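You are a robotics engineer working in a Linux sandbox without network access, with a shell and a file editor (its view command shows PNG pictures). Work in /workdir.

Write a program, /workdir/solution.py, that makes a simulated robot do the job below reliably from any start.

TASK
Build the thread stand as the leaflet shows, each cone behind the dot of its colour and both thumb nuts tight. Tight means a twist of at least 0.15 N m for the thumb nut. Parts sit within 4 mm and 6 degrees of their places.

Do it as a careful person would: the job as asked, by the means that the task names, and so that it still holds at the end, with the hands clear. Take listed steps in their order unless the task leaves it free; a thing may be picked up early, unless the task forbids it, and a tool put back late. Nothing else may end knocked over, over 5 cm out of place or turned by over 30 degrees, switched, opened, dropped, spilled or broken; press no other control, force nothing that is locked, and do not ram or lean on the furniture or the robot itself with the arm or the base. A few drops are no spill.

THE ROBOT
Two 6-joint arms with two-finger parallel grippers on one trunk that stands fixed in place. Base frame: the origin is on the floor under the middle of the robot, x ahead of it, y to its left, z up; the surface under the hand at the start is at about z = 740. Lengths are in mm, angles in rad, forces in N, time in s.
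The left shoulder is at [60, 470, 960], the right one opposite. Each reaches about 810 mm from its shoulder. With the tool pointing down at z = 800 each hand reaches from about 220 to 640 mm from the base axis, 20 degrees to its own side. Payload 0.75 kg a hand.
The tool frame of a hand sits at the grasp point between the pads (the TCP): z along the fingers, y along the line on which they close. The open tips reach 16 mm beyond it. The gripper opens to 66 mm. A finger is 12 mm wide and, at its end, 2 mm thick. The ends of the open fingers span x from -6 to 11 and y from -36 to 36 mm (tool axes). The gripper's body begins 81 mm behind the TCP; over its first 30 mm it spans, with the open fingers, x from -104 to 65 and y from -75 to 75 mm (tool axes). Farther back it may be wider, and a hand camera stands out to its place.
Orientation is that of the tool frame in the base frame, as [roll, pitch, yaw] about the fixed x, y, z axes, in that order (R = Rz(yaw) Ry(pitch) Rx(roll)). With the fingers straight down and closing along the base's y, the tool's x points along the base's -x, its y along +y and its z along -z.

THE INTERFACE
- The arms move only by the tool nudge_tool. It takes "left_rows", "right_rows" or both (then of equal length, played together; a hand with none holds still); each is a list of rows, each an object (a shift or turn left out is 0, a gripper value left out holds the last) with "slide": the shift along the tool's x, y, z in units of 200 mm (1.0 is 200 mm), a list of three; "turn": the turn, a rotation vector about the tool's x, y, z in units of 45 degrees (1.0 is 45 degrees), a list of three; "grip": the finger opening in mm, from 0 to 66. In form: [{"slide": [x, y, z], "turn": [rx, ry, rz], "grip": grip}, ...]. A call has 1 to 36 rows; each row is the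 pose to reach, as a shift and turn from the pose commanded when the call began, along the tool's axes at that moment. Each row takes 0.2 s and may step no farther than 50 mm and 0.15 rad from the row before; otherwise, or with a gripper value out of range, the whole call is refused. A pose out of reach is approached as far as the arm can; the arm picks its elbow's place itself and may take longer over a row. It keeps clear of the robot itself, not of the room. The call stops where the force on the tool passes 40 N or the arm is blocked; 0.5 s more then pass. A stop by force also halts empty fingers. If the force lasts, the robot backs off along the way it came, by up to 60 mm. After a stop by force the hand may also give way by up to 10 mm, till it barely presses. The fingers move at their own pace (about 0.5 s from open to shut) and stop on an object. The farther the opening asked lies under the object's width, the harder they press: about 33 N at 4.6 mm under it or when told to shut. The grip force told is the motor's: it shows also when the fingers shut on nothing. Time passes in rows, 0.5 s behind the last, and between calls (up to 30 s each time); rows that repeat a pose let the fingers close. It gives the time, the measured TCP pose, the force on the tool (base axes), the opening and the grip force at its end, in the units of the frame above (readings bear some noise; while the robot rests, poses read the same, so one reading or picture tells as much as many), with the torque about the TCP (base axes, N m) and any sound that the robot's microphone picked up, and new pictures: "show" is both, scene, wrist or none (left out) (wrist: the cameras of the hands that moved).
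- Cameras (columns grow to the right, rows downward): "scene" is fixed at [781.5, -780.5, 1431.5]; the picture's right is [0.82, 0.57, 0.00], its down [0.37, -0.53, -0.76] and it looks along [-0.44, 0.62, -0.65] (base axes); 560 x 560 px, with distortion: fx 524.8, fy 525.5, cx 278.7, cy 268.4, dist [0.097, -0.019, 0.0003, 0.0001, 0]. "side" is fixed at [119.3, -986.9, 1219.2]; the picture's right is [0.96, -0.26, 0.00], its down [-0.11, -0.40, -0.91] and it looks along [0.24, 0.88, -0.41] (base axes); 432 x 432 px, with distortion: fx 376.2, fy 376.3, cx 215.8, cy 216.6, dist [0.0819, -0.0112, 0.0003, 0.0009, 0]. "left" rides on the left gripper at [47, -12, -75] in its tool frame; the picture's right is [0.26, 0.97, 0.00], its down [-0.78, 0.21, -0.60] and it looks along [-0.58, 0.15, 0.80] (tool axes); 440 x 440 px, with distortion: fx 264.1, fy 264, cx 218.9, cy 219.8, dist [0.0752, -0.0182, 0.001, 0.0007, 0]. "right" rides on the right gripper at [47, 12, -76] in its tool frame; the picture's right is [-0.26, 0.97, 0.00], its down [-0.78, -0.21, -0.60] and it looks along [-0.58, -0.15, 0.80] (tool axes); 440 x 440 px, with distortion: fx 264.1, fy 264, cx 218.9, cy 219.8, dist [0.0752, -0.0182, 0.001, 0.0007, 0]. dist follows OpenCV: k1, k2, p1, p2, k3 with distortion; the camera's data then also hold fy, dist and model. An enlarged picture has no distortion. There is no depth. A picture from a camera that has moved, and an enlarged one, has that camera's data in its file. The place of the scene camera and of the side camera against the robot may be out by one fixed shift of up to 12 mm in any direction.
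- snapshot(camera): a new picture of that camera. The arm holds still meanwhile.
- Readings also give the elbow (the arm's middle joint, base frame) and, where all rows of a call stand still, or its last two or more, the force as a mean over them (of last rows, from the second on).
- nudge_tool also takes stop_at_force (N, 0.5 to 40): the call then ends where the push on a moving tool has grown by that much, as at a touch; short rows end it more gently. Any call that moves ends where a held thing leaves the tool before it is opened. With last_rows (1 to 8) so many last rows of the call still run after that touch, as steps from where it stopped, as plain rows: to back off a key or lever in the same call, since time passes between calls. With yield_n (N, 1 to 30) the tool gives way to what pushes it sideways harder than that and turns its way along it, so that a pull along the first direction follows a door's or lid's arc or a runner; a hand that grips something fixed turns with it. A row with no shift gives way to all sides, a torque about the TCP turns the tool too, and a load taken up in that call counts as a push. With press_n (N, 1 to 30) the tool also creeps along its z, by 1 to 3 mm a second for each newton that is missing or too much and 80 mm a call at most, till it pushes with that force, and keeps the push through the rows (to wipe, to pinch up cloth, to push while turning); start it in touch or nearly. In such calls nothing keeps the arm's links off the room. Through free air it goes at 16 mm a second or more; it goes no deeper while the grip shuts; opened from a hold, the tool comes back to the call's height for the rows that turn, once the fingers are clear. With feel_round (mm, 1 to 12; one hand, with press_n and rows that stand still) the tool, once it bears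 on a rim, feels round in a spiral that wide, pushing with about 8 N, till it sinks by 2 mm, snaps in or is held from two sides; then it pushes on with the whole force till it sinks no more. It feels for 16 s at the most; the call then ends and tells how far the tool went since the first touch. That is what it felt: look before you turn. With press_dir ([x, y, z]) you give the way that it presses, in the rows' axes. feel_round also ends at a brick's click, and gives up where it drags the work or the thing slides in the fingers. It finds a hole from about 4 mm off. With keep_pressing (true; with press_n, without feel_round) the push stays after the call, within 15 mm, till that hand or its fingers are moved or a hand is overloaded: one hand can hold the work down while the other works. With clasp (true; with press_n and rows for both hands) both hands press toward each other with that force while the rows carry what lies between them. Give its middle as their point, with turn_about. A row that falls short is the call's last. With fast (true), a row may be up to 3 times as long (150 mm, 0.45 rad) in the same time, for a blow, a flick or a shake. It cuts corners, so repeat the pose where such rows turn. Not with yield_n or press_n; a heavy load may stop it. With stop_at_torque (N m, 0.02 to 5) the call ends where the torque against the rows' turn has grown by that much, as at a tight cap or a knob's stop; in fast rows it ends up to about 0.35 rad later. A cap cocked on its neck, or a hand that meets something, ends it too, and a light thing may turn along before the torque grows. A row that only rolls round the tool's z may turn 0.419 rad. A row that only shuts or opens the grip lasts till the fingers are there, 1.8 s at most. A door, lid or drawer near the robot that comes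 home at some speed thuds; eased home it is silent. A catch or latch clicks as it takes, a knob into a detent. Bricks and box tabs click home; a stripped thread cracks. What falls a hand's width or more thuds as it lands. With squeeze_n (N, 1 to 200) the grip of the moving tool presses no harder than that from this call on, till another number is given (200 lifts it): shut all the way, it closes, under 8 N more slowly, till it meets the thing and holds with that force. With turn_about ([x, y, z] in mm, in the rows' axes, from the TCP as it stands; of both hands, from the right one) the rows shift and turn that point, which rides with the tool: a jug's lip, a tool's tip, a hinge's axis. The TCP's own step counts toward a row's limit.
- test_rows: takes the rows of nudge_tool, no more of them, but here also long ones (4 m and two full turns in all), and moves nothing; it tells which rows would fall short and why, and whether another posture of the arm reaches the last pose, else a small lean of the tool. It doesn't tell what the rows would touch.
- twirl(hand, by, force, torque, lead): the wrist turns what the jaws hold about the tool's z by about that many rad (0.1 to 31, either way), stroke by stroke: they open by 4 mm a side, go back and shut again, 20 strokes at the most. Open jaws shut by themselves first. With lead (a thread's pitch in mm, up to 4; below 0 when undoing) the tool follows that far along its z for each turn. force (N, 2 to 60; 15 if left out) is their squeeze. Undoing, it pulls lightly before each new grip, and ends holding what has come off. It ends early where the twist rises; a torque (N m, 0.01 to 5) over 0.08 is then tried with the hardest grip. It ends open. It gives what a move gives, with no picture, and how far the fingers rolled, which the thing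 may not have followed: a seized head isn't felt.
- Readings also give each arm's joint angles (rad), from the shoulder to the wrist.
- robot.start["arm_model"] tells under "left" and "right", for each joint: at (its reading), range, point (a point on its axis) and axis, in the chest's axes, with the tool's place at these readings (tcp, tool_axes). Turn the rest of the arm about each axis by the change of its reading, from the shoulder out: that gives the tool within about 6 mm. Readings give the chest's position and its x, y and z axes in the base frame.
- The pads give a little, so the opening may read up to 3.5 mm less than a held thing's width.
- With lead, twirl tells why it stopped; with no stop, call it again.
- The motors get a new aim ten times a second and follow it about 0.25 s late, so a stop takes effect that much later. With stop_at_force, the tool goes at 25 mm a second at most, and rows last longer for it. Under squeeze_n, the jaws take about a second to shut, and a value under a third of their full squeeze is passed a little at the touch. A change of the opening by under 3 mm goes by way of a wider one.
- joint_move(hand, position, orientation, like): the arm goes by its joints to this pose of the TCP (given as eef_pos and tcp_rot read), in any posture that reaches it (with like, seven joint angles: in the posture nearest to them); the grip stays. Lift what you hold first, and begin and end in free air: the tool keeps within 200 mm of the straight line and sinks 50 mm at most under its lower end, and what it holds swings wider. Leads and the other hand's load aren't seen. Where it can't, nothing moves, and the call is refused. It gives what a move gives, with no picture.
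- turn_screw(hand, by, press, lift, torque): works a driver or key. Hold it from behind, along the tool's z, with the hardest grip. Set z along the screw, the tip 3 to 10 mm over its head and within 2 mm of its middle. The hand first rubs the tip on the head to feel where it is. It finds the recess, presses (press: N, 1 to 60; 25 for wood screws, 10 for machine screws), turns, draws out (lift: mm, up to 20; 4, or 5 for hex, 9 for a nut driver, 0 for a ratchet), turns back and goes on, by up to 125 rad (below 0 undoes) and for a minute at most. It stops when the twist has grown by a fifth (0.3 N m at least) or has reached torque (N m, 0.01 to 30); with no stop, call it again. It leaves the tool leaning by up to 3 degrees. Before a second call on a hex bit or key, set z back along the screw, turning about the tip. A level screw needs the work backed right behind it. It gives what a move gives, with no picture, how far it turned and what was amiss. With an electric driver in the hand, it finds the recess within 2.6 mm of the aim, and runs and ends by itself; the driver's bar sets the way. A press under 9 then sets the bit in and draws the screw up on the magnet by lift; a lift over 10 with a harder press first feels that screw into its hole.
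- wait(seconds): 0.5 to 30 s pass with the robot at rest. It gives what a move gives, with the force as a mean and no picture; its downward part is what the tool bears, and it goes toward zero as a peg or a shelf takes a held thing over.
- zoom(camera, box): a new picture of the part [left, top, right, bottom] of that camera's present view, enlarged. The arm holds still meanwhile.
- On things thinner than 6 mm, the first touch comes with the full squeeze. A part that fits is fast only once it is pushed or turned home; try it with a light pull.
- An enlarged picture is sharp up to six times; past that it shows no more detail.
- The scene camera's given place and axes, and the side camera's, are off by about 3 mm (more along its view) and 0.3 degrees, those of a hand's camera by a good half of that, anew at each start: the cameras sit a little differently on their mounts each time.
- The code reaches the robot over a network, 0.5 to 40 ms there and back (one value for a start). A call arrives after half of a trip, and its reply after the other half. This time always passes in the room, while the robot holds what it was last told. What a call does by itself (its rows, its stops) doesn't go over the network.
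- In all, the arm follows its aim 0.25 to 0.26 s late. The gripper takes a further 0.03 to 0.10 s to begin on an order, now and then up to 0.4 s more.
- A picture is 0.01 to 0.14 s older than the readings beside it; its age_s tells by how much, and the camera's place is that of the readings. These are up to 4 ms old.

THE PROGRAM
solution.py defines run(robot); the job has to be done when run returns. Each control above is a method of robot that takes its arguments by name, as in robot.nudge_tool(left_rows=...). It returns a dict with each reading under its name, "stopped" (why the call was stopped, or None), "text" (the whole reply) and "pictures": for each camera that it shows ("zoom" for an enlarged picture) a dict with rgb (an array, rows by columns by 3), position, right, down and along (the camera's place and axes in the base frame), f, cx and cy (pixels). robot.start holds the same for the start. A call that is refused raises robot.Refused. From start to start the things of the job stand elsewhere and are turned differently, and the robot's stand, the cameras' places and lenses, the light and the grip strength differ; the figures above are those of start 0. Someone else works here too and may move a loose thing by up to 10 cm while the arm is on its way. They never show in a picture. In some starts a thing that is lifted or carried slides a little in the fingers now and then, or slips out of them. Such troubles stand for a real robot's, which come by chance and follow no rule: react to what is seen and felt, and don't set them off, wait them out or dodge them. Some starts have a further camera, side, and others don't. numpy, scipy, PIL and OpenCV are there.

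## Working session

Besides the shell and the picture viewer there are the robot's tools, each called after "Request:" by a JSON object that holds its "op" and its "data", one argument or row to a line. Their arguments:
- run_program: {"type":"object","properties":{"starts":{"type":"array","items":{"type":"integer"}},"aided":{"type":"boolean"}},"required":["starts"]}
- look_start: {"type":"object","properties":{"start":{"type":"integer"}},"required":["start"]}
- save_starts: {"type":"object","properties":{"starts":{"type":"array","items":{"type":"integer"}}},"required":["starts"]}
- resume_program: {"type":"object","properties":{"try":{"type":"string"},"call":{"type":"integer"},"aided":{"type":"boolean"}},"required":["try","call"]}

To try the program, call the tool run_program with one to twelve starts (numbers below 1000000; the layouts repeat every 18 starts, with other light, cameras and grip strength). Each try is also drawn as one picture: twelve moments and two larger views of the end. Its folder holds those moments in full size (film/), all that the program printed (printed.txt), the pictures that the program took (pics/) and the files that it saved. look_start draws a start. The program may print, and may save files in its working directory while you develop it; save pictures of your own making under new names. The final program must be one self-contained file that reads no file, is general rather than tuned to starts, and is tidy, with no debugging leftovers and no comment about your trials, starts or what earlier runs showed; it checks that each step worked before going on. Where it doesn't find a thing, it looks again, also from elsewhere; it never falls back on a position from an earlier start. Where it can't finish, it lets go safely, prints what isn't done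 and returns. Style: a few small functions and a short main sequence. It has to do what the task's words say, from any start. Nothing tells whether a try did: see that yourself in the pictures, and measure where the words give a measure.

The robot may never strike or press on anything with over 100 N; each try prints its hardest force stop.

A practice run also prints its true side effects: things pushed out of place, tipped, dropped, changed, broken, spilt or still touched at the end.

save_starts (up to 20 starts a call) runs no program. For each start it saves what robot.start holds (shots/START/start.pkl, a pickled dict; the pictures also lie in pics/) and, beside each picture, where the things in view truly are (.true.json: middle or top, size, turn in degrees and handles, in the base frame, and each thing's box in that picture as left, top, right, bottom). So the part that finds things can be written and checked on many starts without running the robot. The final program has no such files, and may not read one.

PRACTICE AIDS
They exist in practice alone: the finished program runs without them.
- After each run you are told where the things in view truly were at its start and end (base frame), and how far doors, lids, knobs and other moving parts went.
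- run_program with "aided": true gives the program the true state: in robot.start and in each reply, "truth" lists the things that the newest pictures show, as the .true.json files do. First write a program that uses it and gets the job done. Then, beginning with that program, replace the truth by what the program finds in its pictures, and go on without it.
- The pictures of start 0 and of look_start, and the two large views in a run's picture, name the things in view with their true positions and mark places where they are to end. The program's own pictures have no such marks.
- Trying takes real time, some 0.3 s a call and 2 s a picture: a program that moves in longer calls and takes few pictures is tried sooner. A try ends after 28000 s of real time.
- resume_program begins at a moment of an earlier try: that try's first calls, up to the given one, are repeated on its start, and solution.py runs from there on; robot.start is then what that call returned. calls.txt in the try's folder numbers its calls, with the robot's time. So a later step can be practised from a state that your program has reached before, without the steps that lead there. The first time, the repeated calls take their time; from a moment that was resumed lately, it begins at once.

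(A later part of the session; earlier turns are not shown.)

```bash
cd /workdir && wc -l src/*.py && ls runs | tail -15 && cat src/70_skills.py
```

```text
  131 src/10_geom.py
  226 src/20_vision.py
  305 src/30_models.py
  197 src/40_arm.py
  144 src/50_world.py
  178 src/60_plan.py
  456 src/70_skills.py
  112 src/80_main.py
 1749 total
025_start40
025_start42
025_start44
026_start45
026_start47
026_start48
026_start49
026_start51
026_start54
026_start55
026_start59
026_start60
026_start62
026_start64
026_start70
# ----------------------------------------------------------------- looking

FIRST_LOOKS = [(350, 130, 1050, 70, -5), (380, 160, 1050, 35, 0), (300, 120, 1060, 45, 0), (420, 200, 1050, 90, 5)]
SURVEY = [(300, 120, 1060, 20, -10), (290, 320, 1070, 10, -10), (290, 510, 1070, 10, -10),
          (490, 480, 1040, 5, -3), (480, 260, 1040, 10, -3), (350, 130, 1050, 70, -5)]
TILES = [(0, 0, 0.56, 0.56), (0.44, 0, 1, 0.56), (0.22, 0.3, 0.78, 0.86)]
CALIBRATION = [(60, 260, -100, 0), (0, 260, -40, 5), (60, 260, 30, 0), (40, 260, 100, 0), (0, 190, 150, -20),
               (70, 180, 80, -5), (0, 180, 0, 10), (70, 180, -70, -10), (20, 190, -150, -20)]


def locate_base(bench, arm, moved=0):
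    """Finds the base anew and reads the colours of its dots."""
    call_up(bench, arm)
    cargo = [put(inv(bench.base), corners(body, 2)) for part in bench.parts if part.seated for body in part.bodies]
    for place in FIRST_LOOKS:
        travel(bench, arm, posture(arm, *place), OPEN)
        view = arm.picture()
        match = find_base(view, cargo, bench.base)
        log('locate', arm.side, match.share, match.count, view=view, shape=base_outline, pose=match.pose)
        colours = dot_colours(view, match.pose)
        if match.share > 0.6 and match.count > 90 and (bench.colours or set(colours) == set(HUES)):
            if not bench.colours:
                bench.place, bench.colours = np.r_[match.pose[:2, 3], heading(match.pose)], colours
            return bench.calibrate(arm, view, match, moved)
    raise Trouble('the base was not found')


def calibrate(bench, arm):
    """Looks at the base from all round."""
    locate_base(bench, arm)
    side = SIDES[arm.side]
    for along, height, yaw, lean in CALIBRATION:
        point = bench.base[:3, 3] + [0, side * along, PLATE]
        bearing = np.arctan2(*(point - shoulder(arm.side))[1::-1])
        tool = shift(point) @ pointing(bearing - side * radians(yaw), radians(lean)) @ shift([20, 0, -height])
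        travel(bench, arm, arm.nearest(tool))
        if not bench.sight_base(arm, moved=0):
            locate_base(bench, arm, 100)


def survey(bench, arm):
    """Wide and enlarged views of this arm's half of the table."""
    call_up(bench, arm)
    wide, close = [], []
    for place in SURVEY:
        travel(bench, arm, posture(arm, *place), OPEN)
        wide.append(arm.picture())
        close += [arm.picture(tile) for tile in TILES]
    return wide, close


def measure(bench, arm, part, spread, rise=4.0):
    """Fits a part in a close picture. It may lie so many mm aside and higher, and a held one may have swivelled."""
    kind, size, other = part.kind, part.kind.height + part.kind.radius, bench.other(arm)
    tilt, swivel = 0.3 + size / 130, 200 / (size + 30) * (arm.load is part)
    hidden = arm.load.bodies if arm.load not in (None, part) and kind is not FOOT else []
    if kind is POST and other.load is part:
        tilt, hidden = 2.5 * tilt, other.bodies
    if kind is POST and part.pose[2, 3] < TABLE + SOCKET_TOP - 10:
        hidden.append(box(part.pose, 6, 6, 0, 30))
    view = bench.masked(arm.look(part, spread + 8), part).without([corners(body, 2) for body in hidden])
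    slack = [spread, spread, rise, tilt, tilt + swivel, 5]
    match = seek_part(view, kind, part.pose, slack, heading(inv(part.pose) @ arm.tool))
    log('measure', kind.name.replace('post foot', 'foot'), arm.side, match.share, match.count, match.pose[:3, 3] - part.pose[:3, 3], np.degrees(slant(match.pose)), view=view, shape=kind.outline, pose=match.pose, extra=(part.pose, arm.tool, bench.base, arm.load is part, spread, rise))
    return match


# ---------------------------------------------------------------- handling

def sight_grip(bench, arm, part, grip, spread):
    """Measures a part that is to be taken, and gives how far the grip is from where it was expected."""
    match = measure(bench, arm, part, spread, 4 if from_above(grip) else 0.1)
    if match.share < 0.45:
        raise Trouble('the %s is not where it was' % part.kind.name)
    moved, part.pose = apart(match.pose @ grip, part.pose @ grip), match.pose
    return moved


def reach_for(bench, arm, part, grip):
    """Brings the open fingers around a part from over it, looking on the way, and gives its pose."""
    gap = opening(part.kind)
    if sight_grip(bench, arm, part, grip, 12) > 14:
        if np.isinf(cost_of(arm, part.pose @ grip @ up([0, -30]), gap, bench.bodies(part))).any():
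            raise Trouble('the %s has been moved' % part.kind.name)
    steer({arm: part.pose @ grip @ up(-30)}, (2.5, 2.5, 5), max(gap, 50))
    if sight_grip(bench, arm, part, grip, 5) > 8:
        raise Trouble('the %s does not keep still' % part.kind.name)
    if gap < 50:
        set_fingers([arm], gap)
    steer({arm: part.pose @ grip}, 1.5)
    return part.pose


def from_above(grip):
    return grip[2, 2] < -0.6


def hover(bench, arm, part, grip):
    travel(bench, arm, inverse(arm.side, part.pose @ grip @ up(-STANDOFF)), OPEN)


def grasp(bench, part, grips):
    for arm, grip in grips.items():
        hover(bench, arm, part, grip)
    seen = {arm: reach_for(bench, arm, part, grip) for arm, grip in grips.items()}
    set_fingers(grips, 0)
    log('gap', [arm.gap for arm in grips])
    if any(abs(arm.gap - part.kind.width + 1) > 5 for arm in grips):
        raise Trouble('the fingers missed the %s' % part.kind.name)
    for arm in grips:
        arm.load, arm.hold = part, inv(arm.tool) @ seen[arm]
    check_hold(bench, grips)


def pick(bench, part, grips):
    if len(grips) == 1:
        call_up(bench, *grips)
    grasp(bench, part, grips)
    part.home = part.pose
    glide({arm: up(45) @ arm.tool for arm in grips})
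    check_hold(bench, grips)


def check_hold(bench, arms):
    """Measures how the part lies in the fingers."""
    for arm in arms:
        part, kind = arm.load, arm.load.kind
        part.pose = arm.tool @ arm.hold
        match = measure(bench, arm, part, 3, 3)
        if match.share < 0.4:
            raise Trouble('the %s is not in the fingers as it should be' % kind.name)
        if from_above(arm.hold):
            part.pose, arm.hold = match.pose, inv(arm.tool) @ match.pose
        log('hold', arm.hold[:3, 3], np.degrees(arm.hold[:2, 2]), arm.gap)


def holding(arms, pose):
    """The tool poses that bring the held part to a pose."""
    return {arm: pose @ inv(arm.hold) for arm in arms}


def carry(bench, arm, pose, depth):
    """Takes the held part over a pose, and gives that pose turned as it suits the arm."""
    cost, turn = best_turn(bench, arm, pose, depth)
    if np.isinf(cost):
        raise Trouble('the %s cannot be put there as it is held' % arm.load.kind.name)
    travel(bench, arm, inverse(arm.side, up(depth + 30) @ pose @ turn @ inv(arm.hold)))
    check_hold(bench, [arm])
    return pose @ turn


def let_go(arms):
    """Opens the fingers, draws back and gives the part."""
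    part = arms[0].load
    set_fingers(arms, opening(part.kind))
    for arm in arms:
        arm.load = None
    glide({arm: arm.tool @ up(-STANDOFF) for arm in arms})
    return part


def lower(arms, pose):
    """Stands the held part down at a pose from over it."""
    steer(holding(arms, up(36) @ pose), (2, 2, 5), point=arms[0].hold[:3, 3])
    glide(holding(arms, up(-4) @ pose), pace=0.3, free=False)
    let_go(arms).pose = pose


def set_down(bench, arm, seat=None):
    """Stands the held part on a free spot, if possible on one from where it can go on to a seat."""
    spots = free_spots(bench, arm.load) + [arm.load.home]
    costs = [best_turn(bench, arm, spot, 10)[0] + min(onward_cost(bench, arm.load, spot, seat), 500) for spot in spots]
    costs[-1] += 1000
    log('relay', spots[np.argmin(costs)][:3, 3], min(costs))
    lower([arm], carry(bench, arm, spots[np.argmin(costs)], 10))


def hand_over(bench, part, seat):
    """Passes a part from one hand to the other, which it gives."""
    giver, give, take, meeting = best_handover(bench, part, seat)
    log('plan', giver.side, give[2, 3], np.degrees(np.arcsin(-give[2, 0])), take[2, 3], np.degrees(np.arcsin(-take[2, 0])), meeting[:3, 3])
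    if not giver.load:
        pick(bench, part, {giver: give})
    travel(bench, giver, inverse(giver.side, meeting @ inv(giver.hold)))
    check_hold(bench, [giver])
    grasp(bench, part, {bench.other(giver): take})
    let_go([giver])
    park(bench, giver)
    return bench.other(giver)


def move_aside(bench, parts, room):
    """Moves the first of these parts that a hand can take out of a room."""
    bench.reserved = [room]
    for part in parts:
        cost, arm, grip = best_relay(bench, part, None)
        if cost < np.inf:
            log('plan', 'room', part.kind.name, part.pose[:3, 3])
            pick(bench, part, {arm: grip})
            set_down(bench, arm)
            break
    bench.reserved = []


def make_room(bench, part):
    """Moves the loose part that is most in the way to another one."""
    near = min(map(shoulder, SIDES), key=lambda point: norm(point - part.top))
    front = part.top + 90 * (near - part.top) / norm(near - part.top)
    others = [other for other in bench.loose if other is not part and apart(other.pose, shift(front)) < 120]
    others.sort(key=lambda other: distances(front[None], other.bodies).min())
    move_aside(bench, others, box(shift(front), 120, 120, 0, 1, 120))


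def choose(bench, seat):
    """The nearest part that suits a seat."""
    suited = [part for part in bench.parts if part.kind is seat.kind and part.colour == seat.colour and not part.seated]
    if not suited:
        raise Trouble('no %s was found' % seat.kind.name)
    return min(suited, key=lambda part: apart(part.pose, bench.base @ seat.place))


def fetch(bench, seat):
    """Gets a part for a seat into a hand that can fit it, and gives that arm."""
    goal = bench.base @ seat.place
    for arm in bench.arms:
        if arm.load:
            fits = best_turn(bench, arm, goal, seat.depth)[0] < np.inf and from_above(arm.hold)
            return arm if fits or seat.kind is not POST else hand_over(bench, arm.load, seat)
    part = choose(bench, seat)
    for detour in (4, 12, 24, 48):
        cost, arm, grip = best_carry(bench, part, part.pose, goal, seat.depth, seat.grips)
        relay = best_relay(bench, part, seat) if cost > detour and part.kind is not POST else (np.inf,)
        if cost < relay[0] / 3 + detour:
            log('direct', cost, arm.side, np.degrees(np.arcsin(-grip[2, 0])))
            pick(bench, part, {arm: grip})
            return arm
        if part.kind is POST:
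            return hand_over(bench, part, seat)
        if np.isinf(relay[0]):
            make_room(bench, part)
        else:
            pick(bench, part, {relay[1]: relay[2]})
            set_down(bench, relay[1], seat)
    raise Trouble('the %s is out of reach' % part.kind.name)


# -------------------------------------------------------------- assembling

STROKE, TIGHT = 5.6, 0.15
TRIES = shift([(0, 0, 0)] * 3 + [*arc((0, 0, 0), 1, 0, 4)[:, :3], *arc((0, 0, 0), 2, 0, 5)[:, :3]])


def draw_base_closer(bench):
    """Slides the base by its far socket if an upright hand could not reach a nut."""
    slide = shift(best_slide(bench))
    if not slide[:3, 3].any():
        return
    lane = box(shift(slide[:3, 3] / 2) @ bench.base, *(abs(slide[:3, 3] @ bench.base[:3, :2]) / 2 + [187, 65]), 0, 50)
    for part in bench.loose:
        if distances(part.pose[None, :3, 3], [lane]).min() < part.kind.radius:
            move_aside(bench, [part], lane)
    sockets = sorted(bench.base @ shift([(*at, 0) for at in SOCKETS]), key=lambda socket: socket[1, 3])
    arm, socket = max(zip(bench.arms, sockets), key=lambda pair: apart(shift(shoulder(pair[0].side)), pair[1]))
    tools = (socket @ SOCKET.turns[:, None] @ SOCKET.grips).reshape(-1, 4, 4)
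    cost = visit_cost(arm, tools, SOCKET, 30, bench.bodies())
    if np.isinf(cost.min()):
        raise Trouble('the base is out of reach')
    tool = tools[cost.argmin()]
    call_up(bench, arm)
    travel(bench, arm, inverse(arm.side, tool @ up(-STANDOFF)), opening(SOCKET))
    steer({arm: tool @ up(-25)}, 3)
    steer({arm: tool}, 2)
    set_fingers([arm], 0)
    glide({arm: slide @ tool}, pace=0.1, free=False)
    log('drawn', slide[:3, 3], arm.tool[:3, 3] - (slide @ tool)[:3, 3], arm.reply[arm.side + '_wrist_force'])
    glide({arm: arm.tool}, free=False)
    set_fingers([arm], opening(SOCKET))
    glide({arm: arm.tool @ up(-STANDOFF)})
    locate_base(bench, arm, 50)


def engage(arms, mouth, point=(0, 0, 0), sink=4.0):
    """Lowers a point of the held part onto its pin or into its socket; false if it rests on the edge."""
    arm, foot = arms[0], put(arms[0].hold, point)
    steer(holding(arms, up(10) @ mouth), (2, 2, 4), point=foot)
    steer(holding(arms, up(4) @ mouth), (0.8, 0.8, 4), point=foot)
    glide(holding(arms, up(-10) @ mouth), pace=0.1, free=False)
    log('engage', put(arm.tool, foot) - put(mouth, point), arm.reply[arm.side + '_wrist_force'])
    return put(arm.tool, foot)[2] < put(mouth, point)[2] - sink


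def push_home(bench, arms, pose, depth):
    """Lowers the engaged part to a pose in stages, and tells whether it is seen to be there."""
    def short(height):
        return max(arm.tool[2, 3] - tool[2, 3] for arm, tool in holding(arms, up(height) @ pose).items())

    for height in [*np.arange(depth - 22, 10, -30), -6]:
        glide(holding(arms, up(height) @ pose), pace=0.3, free=False)
        log('down', short(height), arms[0].reply[arms[0].side + '_wrist_force'])
        if height > 0 and short(height) > 10:
            return False
    check_hold(bench, arms)
    log('home', short(0), apart(arms[0].load.pose, pose))
    return short(0) < 4


def sight_seat(bench, arm, seat):
    """Takes the held part over its seat and gives that pose; a socket or a stud is measured by itself."""
    place = inv(bench.base) @ carry(bench, arm, bench.base @ seat.place, seat.depth)
    if not bench.sight_base(arm):
        raise Trouble('the base is not where it was')
    pose, guide = bench.base @ place, {POST: SOCKET, NUT: STUD}.get(seat.kind)
    if guide:
        outwards = np.sign(arm.tool[:3, 1] @ (pose - bench.base)[:3, 3])
        glide({arm: arm.tool @ shift([0, 25 * outwards, 0] if guide is SOCKET else [-25, 0, 0])})
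        match = measure(bench, arm, Part(guide, up(seat.depth - guide.height) @ pose), 4, 0.1)
        if match.share > 0.5 and apart(match.pose, pose) < 7:
            pose[:2, 3] = match.pose[:2, 3]
    if seat.kind is POST:
        sight_foot(bench, arm)
    return pose


def sight_foot(bench, arm):
    """Corrects the held post's lean by a close look at its foot."""
    match = measure(bench, arm, Part(FOOT, arm.load.pose), 4, 0.1)
    if match.share > 0.6:
        old, new = arm.hold[:3, 3], (inv(arm.tool) @ match.pose)[:3, 3]
        arm.hold = twist(np.r_[0, 0, 0, np.cross(old, new) / (old @ old)]) @ arm.hold


def fit_on(bench, seat):
    """Fetches a part and puts it onto its seat, trying all around while it rests on an edge."""
    arm = fetch(bench, seat)
    for offset in TRIES:
        pose = sight_seat(bench, arm, seat)
        if (engage([arm], offset @ up(seat.depth) @ pose, sink=min(4, 0.4 * seat.depth))
                and push_home(bench, [arm], pose, seat.depth)):
            glide(holding([arm], pose), free=False)
            return leave(bench, [arm], seat, pose)
        glide(holding([arm], up(seat.depth + 30) @ pose), pace=0.3, free=False)
        check_hold(bench, [arm])
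    raise Trouble('the %s does not go on' % seat.kind.name)


def leave(bench, arms, seat, pose):
    """Lets go of a part on its seat and checks that it stays there."""
    part = let_go(arms)
    part.pose = pose
    for arm in arms:
        for _ in range(2):
            match = measure(bench, arm, part, 3)
            if match.share > 0.4 and norm(Part(part.kind, match.pose).top - part.top) < 7 + (part.top[2] - TABLE) / 50:
                break
            glide({arm: up(30) @ arm.tool})
        else:
            raise Trouble('the %s does not sit in its place' % part.kind.name)
    part.pose, part.seated, seat.part = match.pose, True, part


def spanning(bar, hole, towards):
    """A pose of the bar, the same way round as the given one, with one hole at a point; and that hole."""
    way = np.subtract(towards, hole) / norm(np.subtract(towards, hole))
    end = np.array([-160 * np.sign(way @ bar[:3, 0]), 0, 0])
    x, y, z = way * np.sign(way @ bar[:3, 0])
    return shift(hole) @ spin(2, np.arctan2(y, x)) @ spin(1, -np.arcsin(z)) @ shift(-end), end


def lift_bar(bench, bar, goal, height):
    bodies, grips = bench.bodies(bar), {}
    for arm in bench.arms:
        choices = BAR.turns[int(bar.pose[1, 0] * SIDES[arm.side] > 0)] @ BAR.grips
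        cost = (visit_cost(arm, bar.pose @ choices, BAR, 45, bodies) + np.arange(len(choices))
                + visit_cost(arm, goal @ choices, BAR, height, bodies))
        if np.isinf(cost.min()):
            raise Trouble('the guide bar is out of reach')
        grips[arm] = choices[cost.argmin()]
        log('plan', arm.side, cost.argmin(), cost.min())
        park(bench, arm)
    pick(bench, bar, grips)
    glide(holding(bench.arms, up(goal[2, 3] + height - bar.pose[2, 3]) @ bar.pose))


def fit_bar(bench, seat):
    """Lifts the bar with both hands and lowers it over one stud, then over the other."""
    arms, bar = bench.arms, choose(bench, seat)
    posts = sorted((part for part in bench.parts if part.kind is POST), key=lambda post: post.top[1])
    goal = up(-seat.depth) @ spanning(bar.pose, posts[0].top, posts[1].top)[0]
    if not arms[0].load:
        lift_bar(bench, bar, goal, seat.depth + 35)
    for offset in TRIES:
        glide(holding(arms, up(seat.depth + 35) @ goal), free=False)
        check_hold(bench, arms)
        for arm, post in zip(arms, posts):
            match = measure(bench, arm, post, 4, 0.1)
            post.pose = match.pose if match.share > 0.5 else post.pose
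        right, left = (put(offset, post.top) for post in posts)
        goal = inv(offset) @ up(-seat.depth) @ spanning(goal, right, left)[0]
        if (engage(arms, *spanning(goal, right, left + [0, 0, 20]))
                and engage(arms[::-1], *spanning(goal, left, right - [0, 0, 17])) and push_home(bench, arms, goal, seat.depth)):
            leave(bench, arms, seat, goal)
            return bench.fixtures.append(box(goal, 172, 11, -200, 0))
    raise Trouble('the guide bar does not go on')


def wind_back(bench, arm, nut):
    """Turns the open hand back round a nut and centres it there."""
    set_fingers([arm], opening(NUT))
    follow({arm: [np.r_[arm.q[:5], -STROKE / 2]]}, pace=3)
    match = measure(bench, arm, nut, 3, 2)
    if match.share < 0.3:
        raise Trouble('the thumb nut is not on its stud')
    nut.pose = shift(match.pose[:3, 3])
    steer({arm: nut.pose @ spin(2, heading(arm.tool)) @ NUT.grips[0]}, (1.5, 1.5, 2.2))


def twist_borne(arm):
    """Grips a nut, turns on in small steps and gives the most twist felt beyond the wrist's own friction."""
    idle, most = roll(arm, 0.1), 0.0
    set_fingers([arm], 0)
    for _ in range(14):
        most = max(most, roll(arm, 0.025) - idle)
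        log('proof', idle, -arm.read_pose[:3, 2] @ arm.reply[arm.side + '_torque'], arm.reading[5], arm.gap)
        if most > 1.6 * TIGHT:
            break
    return most


def tighten(bench, seat):
    """Runs a nut down its stud, stroke by stroke, until it lies on the bar and bears the twist."""
    nut = seat.part
    arm = min(bench.arms, key=lambda arm: norm(shoulder(arm.side) - nut.top))
    choices = NUT.turns @ NUT.grips[0]
    call_up(bench, arm)
    grip = choices[abs(inverse(arm.side, nut.pose @ choices)[:, 5]).argmin()]
    hover(bench, arm, nut, grip)
    reach_for(bench, arm, nut, grip)
    wind_back(bench, arm, nut)
    for _ in range(12):
        set_fingers([arm], 0)
        felt = roll(arm, STROKE / 2 - arm.q[5], stop_at_torque=TIGHT)
        stiff = arm.reply['stopped'] or felt > TIGHT
        log('stroke', felt, arm.reading[5], arm.gap, arm.reply[arm.side + '_grip_force'], arm.reply['stopped'])
        wind_back(bench, arm, nut)
        log('nut z', nut.pose[2, 3] - TABLE - POST_FOOT - 208)
        if stiff and twist_borne(arm) > 1.15 * TIGHT:
            break
    else:
        raise Trouble('the thumb nut does not get tight')
    set_fingers([arm], opening(NUT))
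    glide({arm: arm.tool @ up(-STANDOFF)})
    arm.settle()
    if nut.pose[2, 3] > TABLE + seat.place[2, 3] - 3:
        raise Trouble('the thumb nut sticks above the bar')
```

```bash
cd /workdir && cat src/80_main.py
```

```text
# -------------------------------------------------------------------- main

ATTEMPTS = 5


def look_around(bench):
    """Finds everything that is not yet on the stand."""
    wide, close = (sum(views, []) for views in zip(*(survey(bench, arm) for arm in bench.arms)))
    if not bench.trays:
        bench.note_fixtures(wide)
    bench.note_bar(wide)
    bench.note_round_parts(close)
    log([p.kind.name + str(p.colour or '') for p in bench.parts if not p.seated])


def get_ready(bench):
    """Calibrates both arms and finds everything on the table."""
    bench.fixtures = [box(shift([600, side * 500, 0]), 170, 360, 0, 990) for side in (1, -1)]
    for arm in bench.arms:
        arm.settle()
    for arm in bench.arms[::-1]:
        calibrate(bench, arm)
    look_around(bench)


def list_seats(bench):
    seats = [Seat(BOBBIN, shift([*PIN, PLATE]), PIN_TOP - PLATE)]
    spindles = sorted(zip(SPINDLES, bench.colours), key=lambda pair: put(bench.base, [*pair[0], 0])[1])
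    seats += [Seat(DISH, shift([*at, PLATE]), SPINDLE_TOP - PLATE) for at, _ in spindles[::-1]]
    seats += [Seat(HOLDER, shift([*at, PLATE + 18]), SPINDLE_TOP - PLATE - 18) for at, _ in spindles]
    seats += [Seat(CONE, shift([*at, PLATE + 3]), SPINDLE_TOP - PLATE - 3, colour) for at, colour in spindles]
    sockets = sorted(SOCKETS, key=lambda at: -put(bench.base, [*at, 0])[1])
    seats += [Seat(POST, shift([*at, POST_FOOT]), SOCKET_TOP - POST_FOOT) for at in sockets]
    seats += [Seat(BAR, shift([*np.mean(SOCKETS, 0), POST_FOOT + 200]), 20)]
    return seats + [Seat(NUT, shift([*at, POST_FOOT + 214]), 6) for at in sockets]


def free_hands(bench):
    """Opens and draws back each hand that has lost its part or has not taken one over."""
    for arm in bench.arms:
        arm.settle()
        shared = arm.load and arm.load.kind is POST and bench.other(arm).load and from_above(arm.hold)
        if shared or arm.load and arm.gap < arm.load.kind.width - 6:
            arm.load = None
        if not arm.load and arm.gap < OPEN - 3:
            set_fingers([arm], min(arm.gap + 11, OPEN))
            send({arm: (arm.aim @ up(-45))[None]})


def put_away(bench):
    """Lays a held bar back where it was, or stands any other held part on a free spot."""
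    arms = [arm for arm in bench.arms if arm.load]
    if arms:
        part, pose = arms[0].load, arms[0].tool @ arms[0].hold
        clear = TABLE + (POST_FOOT + 240 if part.kind in (BAR, NUT) else SPINDLE_TOP + 20)
        glide({arm: up(np.clip(clear - pose[2, 3], 0, 110)) @ arm.tool for arm in arms}, free=False)
        if part.kind is BAR:
            glide(holding(arms, up(arms[0].tool[2, 3] - part.home[2, 3]) @ part.home), free=False)
            lower(arms, part.home)
        else:
            set_down(bench, arms[0])


def recover(bench):
    """Puts down a turned part that is still held and, with empty hands, looks for everything again."""
    free_hands(bench)
    if any(arm.load and isinstance(arm.load.kind, Round) for arm in bench.arms):
        put_away(bench)
    if not any(arm.load for arm in bench.arms):
        locate_base(bench, bench.arms[0], 100)
        look_around(bench)


def persist(bench, step, *details):
    """Does a step, and after any trouble takes stock and tries it again."""
    for attempt in range(ATTEMPTS):
        try:
            if attempt:
                recover(bench)
            return step(bench, *details)
        except (Trouble, bench.robot.Refused) as trouble:
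            log('TROUBLE', trouble, snap=1)
            if attempt == ATTEMPTS - 1:
                raise


def finish(bench):
    """Puts down what is still held and takes both hands clear."""
    for step in (free_hands, put_away, *(partial(park, arm=arm) for arm in bench.arms)):
        try:
            step(bench)
        except (Trouble, bench.robot.Refused) as trouble:
            print('While clearing the hands: %s.' % trouble)


def run(robot):
    bench, todo = Bench(robot), []
    try:
        get_ready(bench)
        todo = list_seats(bench)
        while todo:
            log('=== seat', todo[0].kind.name, todo[0].place[:3, 3])
            persist(bench, fit_bar if todo[0].kind is BAR else fit_on, todo[0])
            if todo[0].kind is NUT:
                persist(bench, tighten, todo[0])
            if todo.pop(0).kind is BOBBIN:
                persist(bench, draw_base_closer)
        print('The thread stand is built.')
    except (Trouble, robot.Refused) as trouble:
        log('FAIL', trouble)
        print('Stopped: %s. Not done: %s.' % (trouble, ', '.join(seat.kind.name for seat in todo) or 'everything'))
    finish(bench)
```

```bash
cd /workdir && cat src/10_geom.py src/20_vision.py
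```

```text
"""Builds the thread stand in the leaflet's order.

Bobbin, dishes, holders, cones, posts, guide bar, thumb nuts. The hand cameras
find every part by fitting its outline, and the stand's base doubles as the
target on which both arms are calibrated. Lengths are in mm and angles in rad;
a pose is a 4 x 4 matrix, and a part's frame sits in the middle of its foot.
"""
import itertools
from dataclasses import dataclass
from functools import partial

import cv2
import numpy as np
from numpy import pi, radians
from numpy.linalg import inv, norm
from scipy.ndimage import gaussian_filter1d
from scipy.spatial.transform import Rotation


class Trouble(Exception):
    """A step did not work."""


# ---------------------------------------------------------------- geometry

def shift(point):
    pose = np.tile(np.eye(4), np.shape(point)[:-1] + (1, 1))
    pose[..., :3, 3] = point
    return pose


def up(height):
    return shift(np.multiply.outer(height, [0, 0, 1]))


def spin(axis, angle):
    """Turn about the x, y or z axis (0, 1, 2)."""
    pose = np.tile(np.eye(4), np.shape(angle) + (1, 1))
    i, j = (axis + 1) % 3, (axis + 2) % 3
    pose[..., i, i] = pose[..., j, j] = np.cos(angle)
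    pose[..., j, i] = np.sin(angle)
    pose[..., i, j] = -pose[..., j, i]
    return pose


def twist(step):
    """Pose from a shift and a rotation vector."""
    pose = shift(step[..., :3])
    pose[..., :3, :3] = Rotation.from_rotvec(step[..., 3:]).as_matrix()
    return pose


def untwist(pose):
    return np.concatenate([pose[..., :3, 3], Rotation.from_matrix(pose[..., :3, :3]).as_rotvec()], -1)


def put(pose, points):
    """Points of a frame in its parent's frame."""
    points = np.asarray(points, float)
    if points.ndim == 1:
        return pose[..., :3, :3] @ points + pose[..., :3, 3]
    return points @ np.swapaxes(pose[..., :3, :3], -1, -2) + pose[..., None, :3, 3]


def between(start, end, spacing=15.0):
    """Poses on the straight way from one pose to another, without the first."""
    step = untwist(inv(start) @ end)
    count = int(max(norm(step[:3]), 150 * norm(step[3:])) / spacing) + 1
    return start @ twist(np.outer(np.arange(1, count + 1) / count, step))


def heading(pose):
    return np.arctan2(-pose[0, 1], pose[1, 1])


def slant(pose):
    return np.arccos(np.clip(pose[2, 2], -1, 1))


def apart(a, b):
    """Level distance between two poses."""
    return norm(a[..., :2, 3] - b[..., :2, 3], axis=-1)


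def pointing(yaw, lean):
    """Fingers down; a negative lean swings the hand's camera over the fingertips."""
    return spin(2, yaw) @ spin(1, pi - np.asarray(lean))


# -------------------------------------------------------------- kinematics

SIDES = {'right': -1, 'left': 1}
UPPER_ARM, FOREARM, HAND, ELBOW_BEND = 305.87, 300.0, 199.72, 0.196
JOINT_LIMITS = np.array([[-2.0, -1.5, 0.5, -2.6, 0.1, -2.97], [2.0, 1.205, 2.75, 2.6, 2.14, 2.97]])


def shoulder(side):
    return np.array([60.0, 470.0 * SIDES[side], 960.0])


def links(side, q):
    """Poses of elbow, wrist and tool."""
    elbow = shift(shoulder(side)) @ spin(2, q[..., 0]) @ spin(1, q[..., 1] + ELBOW_BEND) @ up(UPPER_ARM)
    wrist = elbow @ spin(1, q[..., 2] - ELBOW_BEND) @ up(FOREARM)
    return elbow, wrist, wrist @ spin(2, q[..., 3]) @ spin(1, q[..., 4]) @ spin(2, q[..., 5]) @ up(HAND)


def forward(side, q):
    return links(side, np.asarray(q))[2]


def inverse(side, tool):
    """Joint angles for tool poses; for one that is too far away, the elbow is stretched past its limit."""
    wrist = put(tool, [0, 0, -HAND]) - shoulder(side)
    span = norm(wrist, axis=-1)
    bend = np.arccos(np.clip((span ** 2 - UPPER_ARM ** 2 - FOREARM ** 2) / (2 * UPPER_ARM * FOREARM), -1, 0.965))
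    waist = np.arctan2(wrist[..., 1], wrist[..., 0])
    lift = np.arccos(wrist[..., 2] / span) - np.arctan2(FOREARM * np.sin(bend), UPPER_ARM + FOREARM * np.cos(bend))
    rest = spin(1, -lift - bend) @ spin(2, -waist) @ tool
    return np.stack([waist, lift - ELBOW_BEND, bend + ELBOW_BEND, np.arctan2(rest[..., 1, 2], rest[..., 0, 2]),
                     np.arccos(np.clip(rest[..., 2, 2], -1, 1)), np.arctan2(rest[..., 2, 1], -rest[..., 2, 0])], -1)


def weight_torque(q):
    """Torque of the arm's own weight on each joint, in N m."""
    nudged = np.asarray(q)[..., None, :] + np.vstack([np.zeros(6), 1e-4 * np.eye(6)])
    elbow, wrist, tool = links('right', nudged)
    energy = 9.81e-3 * (0.96 * elbow[..., 2, 3] + 0.43 * wrist[..., 2, 3] + 0.9 * put(tool, [-12, 0, -105])[..., 2])
    return (energy[..., :1] - energy[..., 1:]) / 1e-4


# ------------------------------------------------------------------ vision

class View:
    """An undistorted picture with the camera's place."""

    def __init__(self, picture):
        self.image = picture['rgb'].astype(np.float32)
        self.size = len(self.image)
        self.lens = np.array([[picture['f'], 0, picture['cx']], [0, picture['f'], picture['cy']], [0, 0, 1]])
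        self.pose = shift(picture['position'])
        axes = np.array([picture['right'], picture['down'], picture['along']]).T
        self.pose[:3, :3] = Rotation.from_matrix(axes).as_matrix()
        self.covered = np.zeros(self.image.shape[:2], np.uint8)
        self.joints = None

    def project(self, points):
        rays = put(inv(self.pose), points) @ self.lens.T
        return rays[..., :2] / np.maximum(rays[..., 2:], 1.0)

    def scale(self, point):
        """Pixels per mm at a point."""
        return self.lens[0, 0] / max(put(inv(self.pose), point)[2], 20.0)

    def sample(self, pixels, image=None):
        grid = np.clip(pixels, -9, 9999).astype(np.float32).reshape(len(pixels), -1, 2)
        image = self.image if image is None else image
        values = cv2.remap(image, grid, None, cv2.INTER_LINEAR, borderMode=cv2.BORDER_REPLICATE)
        return values.reshape(pixels.shape[:-1] + image.shape[2:])

    def shows(self, pixels):
        return (pixels.min(-1) > 3) & (pixels.max(-1) < self.size - 4) & (self.sample(pixels, self.covered) == 0)

    def without(self, bodies):
        """This view with convex bodies, given by their corners, masked out."""
        view = object.__new__(View)
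        view.__dict__.update(self.__dict__, covered=self.covered.copy())
        for corners in bodies:
            ahead = corners[put(inv(self.pose), corners)[:, 2] > 8]
            if len(ahead) > 2:
                cv2.fillConvexPoly(view.covered, cv2.convexHull(self.project(ahead).astype(np.int32)), 255)
        return view

    def plan(self, corner, size, step):
        """The picture as it falls on a level rectangle, and where that is seen."""
        camera = self.lens @ inv(self.pose)[:3]
        warp = np.c_[camera[:, :2] * step, camera @ np.r_[corner, 1]]
        size = tuple(int(n / step) for n in size)
        flags = cv2.WARP_INVERSE_MAP | cv2.INTER_LINEAR
        seen = cv2.warpPerspective(255 - self.covered, warp, size, flags=flags) == 255
        seen &= np.add.outer(warp[2, 1] * np.arange(size[1]), warp[2, 0] * np.arange(size[0])) + warp[2, 2] > 0
        return cv2.warpPerspective(self.image, warp, size, flags=flags), seen


# An outline is an array with one row for each edge point: place, direction and
# shade (1 if the picture is lighter to the left of the direction, -1 if darker).

def arc(centre, radius, shade, count=32, start=0.0, span=2 * pi):
    angle = start + (np.arange(count) + 0.5) / count * span
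    cos, sin, zero = np.cos(angle), np.sin(angle), np.zeros(count)
    return np.c_[centre + radius * np.c_[cos, sin, zero], -sin, cos, zero, zero + shade]


def ribbed(radius, z, ribs, depth):
    angle = np.arange(96) * pi / 48
    rim = radius * (1 + depth * np.cos(ribs * angle)) * np.exp(1j * angle)
    way = np.exp(1j * np.angle(np.roll(rim, -1) - np.roll(rim, 1)))
    return np.c_[rim.real, rim.imag, np.full(96, z), way.real, way.imag, np.zeros((96, 2))]


def line(start, end, shade, count):
    way = np.subtract(end, start)
    return np.c_[start + np.outer((np.arange(count) + 0.5) / count, way), np.tile([*way / norm(way), shade], (count, 1))]


def rectangle(centre, half_x, half_y, shade, spacing, corner=0.0):
    edges = []
    for k in range(4):
        a, b = (half_y, half_x) if k % 2 else (half_x, half_y)
        frame = shift(centre) @ spin(2, k * pi / 2)
        edges.append(line(*put(frame, [[a, corner - b, 0], [a, b - corner, 0]]), shade, int(2 * b / spacing)))
        if corner > 2:
            edges.append(arc(put(frame, [a - corner, b - corner, 0]), corner, shade, 5, k * pi / 2, pi / 2))
    return np.vstack(edges)


def flanks(solid, eye, shade, count):
    """The two silhouette lines of an upright frustum (x, y, r0, z0, r1, z1)."""
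    x, y, r0, z0, r1, z1 = solid
    ratio = (r0 + (r1 - r0) * (eye[2] - z0) / (z1 - z0)) / max(np.hypot(eye[0] - x, eye[1] - y), 1e-6)
    if abs(ratio) >= 1:
        return np.zeros((0, 7))
    edges = []
    for side in (1, -1):
        frame = shift([x, y, 0]) @ spin(2, np.arctan2(eye[1] - y, eye[0] - x) + side * np.arccos(ratio))
        edges.append(line(*put(frame, [[r0, 0, z0], [r1, 0, z1]])[::side], shade, count))
    return np.vstack(edges)


def facing(edges, eye):
    """Which points of a level, anticlockwise outline have their wall towards the eye."""
    return (eye[0] - edges[:, 0]) * edges[:, 4] > (eye[1] - edges[:, 1]) * edges[:, 3]


def unhidden(edges, eye, solids):
    """The edge points that no upright frustum hides from the eye."""
    x, y, r0, z0, r1, z1 = np.array(solids, float).T
    px, py, pz = edges[:, :3].T[..., None]
    dx, dy, dz = (eye - edges[:, :3]).T[..., None]
    enter, leave = np.sort([(z0 + 0.1 - pz) / dz, (z1 - 0.1 - pz) / dz], 0).clip(0, 1)
    slope = (r1 - r0) / (z1 - z0)
    radius, growth = r0 - 0.2 + slope * (pz - z0), slope * dz
    a = dx ** 2 + dy ** 2 - growth ** 2
    b = (px - x) * dx + (py - y) * dy - radius * growth
    c = (px - x) ** 2 + (py - y) ** 2 - radius ** 2
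    t = np.array([enter, leave, np.clip(-b / np.maximum(a, 1e-9), enter, leave)])
    return edges[~((enter < leave) & (((a * t + 2 * b) * t + c).min(0) < 0)).any(1)]


def projected(view, shape, pose):
    """The points of a shape's outline that are in view, thinned out: rows, pixels and normals to their left."""
    edges = shape(put(inv(pose), view.pose[:3, 3]))
    pixels = view.project(put(pose, edges[:, :3]))
    along = view.project(put(pose, edges[:, :3] + 0.1 * edges[:, 3:6])) - pixels
    normals = along[:, ::-1] * [1, -1] / (norm(along, axis=1, keepdims=True) + 1e-9)
    keep = np.unique(pixels // 3 @ [1, 1e4], return_index=True)[1]
    keep = keep[view.shows(pixels[keep])]
    return edges[keep], pixels[keep], normals[keep]


def find_edges(view, pixels, normals, shades, reach):
    """The likeliest edge along each normal, and whether there is one."""
    across = np.arange(-reach - 3, reach + 3.1, 0.5)
    grid = (pixels[:, None, None] + across[:, None, None] * normals[:, None, None]
            + np.linspace(-2, 2, 4)[:, None] * (normals[:, ::-1] * [1, -1])[:, None, None])
    profile = 20 * np.sqrt(view.sample(grid).mean(2) + 4)
    slope = 2 * gaussian_filter1d(profile, 1.6, axis=1, order=1)
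    strength = norm(slope, axis=2) * (slope.sum(2) * shades[:, None] >= 0)
    before, peak, after = strength[:, 5:-7], strength[:, 6:-6], strength[:, 7:-5]
    merit = peak * (peak >= before) * (peak >= after) * np.exp(-(across[6:-6] / reach) ** 2)
    best = np.arange(len(pixels)), merit.argmax(1)
    fine = 0.25 * (before - after)[best] / np.minimum((before - 2 * peak + after)[best], -1e-6)
    found = pixels + (across[6:-6][best[1]] + fine.clip(-0.5, 0.5))[:, None] * normals
    return found, (merit[best] > 0) & (peak[best] > 4) & view.shows(found)


@dataclass
class Match:
    pose: np.ndarray
    share: float = 0.0      # of the outline in view, how much lies on an edge
    count: int = 0
    information: np.ndarray = None


def varied(pose, steps, frame):
    """A pose after small shifts and turns along a frame that rides with it."""
    return pose @ frame @ twist(steps) @ inv(frame)


def fit(view, shape, start, slack, reaches, frame=np.eye(4)):
    """Moves a shape onto the picture's edges; slack is the start's spread in mm and degrees."""
    prior = np.diag(np.r_[slack[:3], radians(slack[3:])] ** -2.0)
    probes = np.vstack([np.zeros(6), np.diag([1e-2] * 3 + [1e-4] * 3)])
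    step = np.zeros(6)
    for reach in reaches:
        edges, pixels, normals = projected(view, shape, varied(start, step, frame))
        if len(edges) < 8:
            return Match(start)
        found, good = find_edges(view, pixels, normals, edges[:, 6], reach)
        for _ in range(5):
            misses = ((view.project(put(varied(start, step + probes, frame), edges[:, :3])) - found) * normals).sum(-1)
            slopes = (misses[1:] - misses[0]) / probes.sum(0)[:, None]
            weights = good / (1 + (5 * misses[0] / reach) ** 2) / (reach / 4) ** 2
            information = (slopes * weights) @ slopes.T
            step -= np.linalg.solve(information + prior, (slopes * weights) @ misses[0] + prior @ step)
    close = good & (abs(misses[0]) < 0.4 * reaches[-1])
    return Match(varied(start, step, frame), close.mean(), int(close.sum()), information)


def best_of(view, shape, poses, blur=1.0):
    """Of poses that lie close to the first, the one whose outline follows the picture's edges best."""
    edges, _, normals = projected(view, shape, poses[0])
    if len(edges) < 8:
        return poses[0]
    image = cv2.GaussianBlur(20 * np.sqrt(view.image + 4), (0, 0), blur)
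    pixels = view.project(put(poses, edges[:, :3]))
    across, along = (view.sample(pixels + blur * way, image) - view.sample(pixels - blur * way, image)
                     for way in (normals, normals[:, ::-1] * [1, -1]))
    power, stray = (across ** 2).sum(-1), (along ** 2).sum(-1)
    merit = (power * (across.sum(-1) * edges[:, 6] >= 0) - stray) / (power + stray + 150)
    return poses[(merit * view.shows(pixels)).sum(1).argmax()]


def ring_response(image, seen, rings):
    """How well concentric circles (radius in pixels, shade) match around each pixel of a plan."""
    image = cv2.GaussianBlur(20 * np.sqrt(image + 4), (0, 0), 0.8)
    dx, dy = (cv2.Sobel(image, -1, *order, scale=1 / 4) for order in ((1, 0), (0, 1)))
    xx, xy, yy = (dx * dx).sum(2), (dx * dy).sum(2), (dy * dy).sum(2)
    gain = cv2.erode(seen.astype(np.float32), np.ones((5, 5))) / (xx + yy + 100)
    total = 0
    for radius, shade in rings:
        y, x = np.mgrid[-int(radius) - 2:int(radius) + 3, -int(radius) - 2:int(radius) + 3]
        band, angle = np.exp(-(np.hypot(x, y) - radius) ** 2), np.arctan2(y, x) * (1 if shade else 2)
        if shade:
            cos, sin = (-shade * d.sum(2) * np.sqrt(gain / 3) for d in (dx, dy))
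        else:
            cos, sin = (xx - yy) * gain, 2 * xy * gain
        total += (cv2.filter2D(cos, -1, band * np.cos(angle)) + cv2.filter2D(sin, -1, band * np.sin(angle))) / band.sum()
    return total / len(rings)


def best_rectangle(feature, corner, step, patches):
    """Best level pose, lying roughly crosswise, for weighted patches (x, y, half x, half y, weight) on a plan."""
    half = int(max(np.hypot(abs(x) + a, abs(y) + b) for x, y, a, b, _ in patches) / step) + 2
    rows, columns = np.mgrid[-half:half + 1, -half:half + 1] * step
    results = []
    for yaw in radians(np.arange(-126, -53, 2)):
        u, v = columns * np.cos(yaw) + rows * np.sin(yaw), rows * np.cos(yaw) - columns * np.sin(yaw)
        kernel = sum(weight * np.clip(np.minimum(a - abs(u - x), b - abs(v - y)) / step + 0.5, 0, 1)
                     for x, y, a, b, weight in patches)
        response = cv2.filter2D(feature.astype(np.float32), -1, kernel / kernel.clip(0).sum(),
                                borderType=cv2.BORDER_CONSTANT)
        _, merit, _, (column, row) = cv2.minMaxLoc(response)
        results.append((merit, shift(corner + step * np.array([column, row, 0])) @ spin(2, yaw)))
    return max(results, key=lambda result: result[0])[1]
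```

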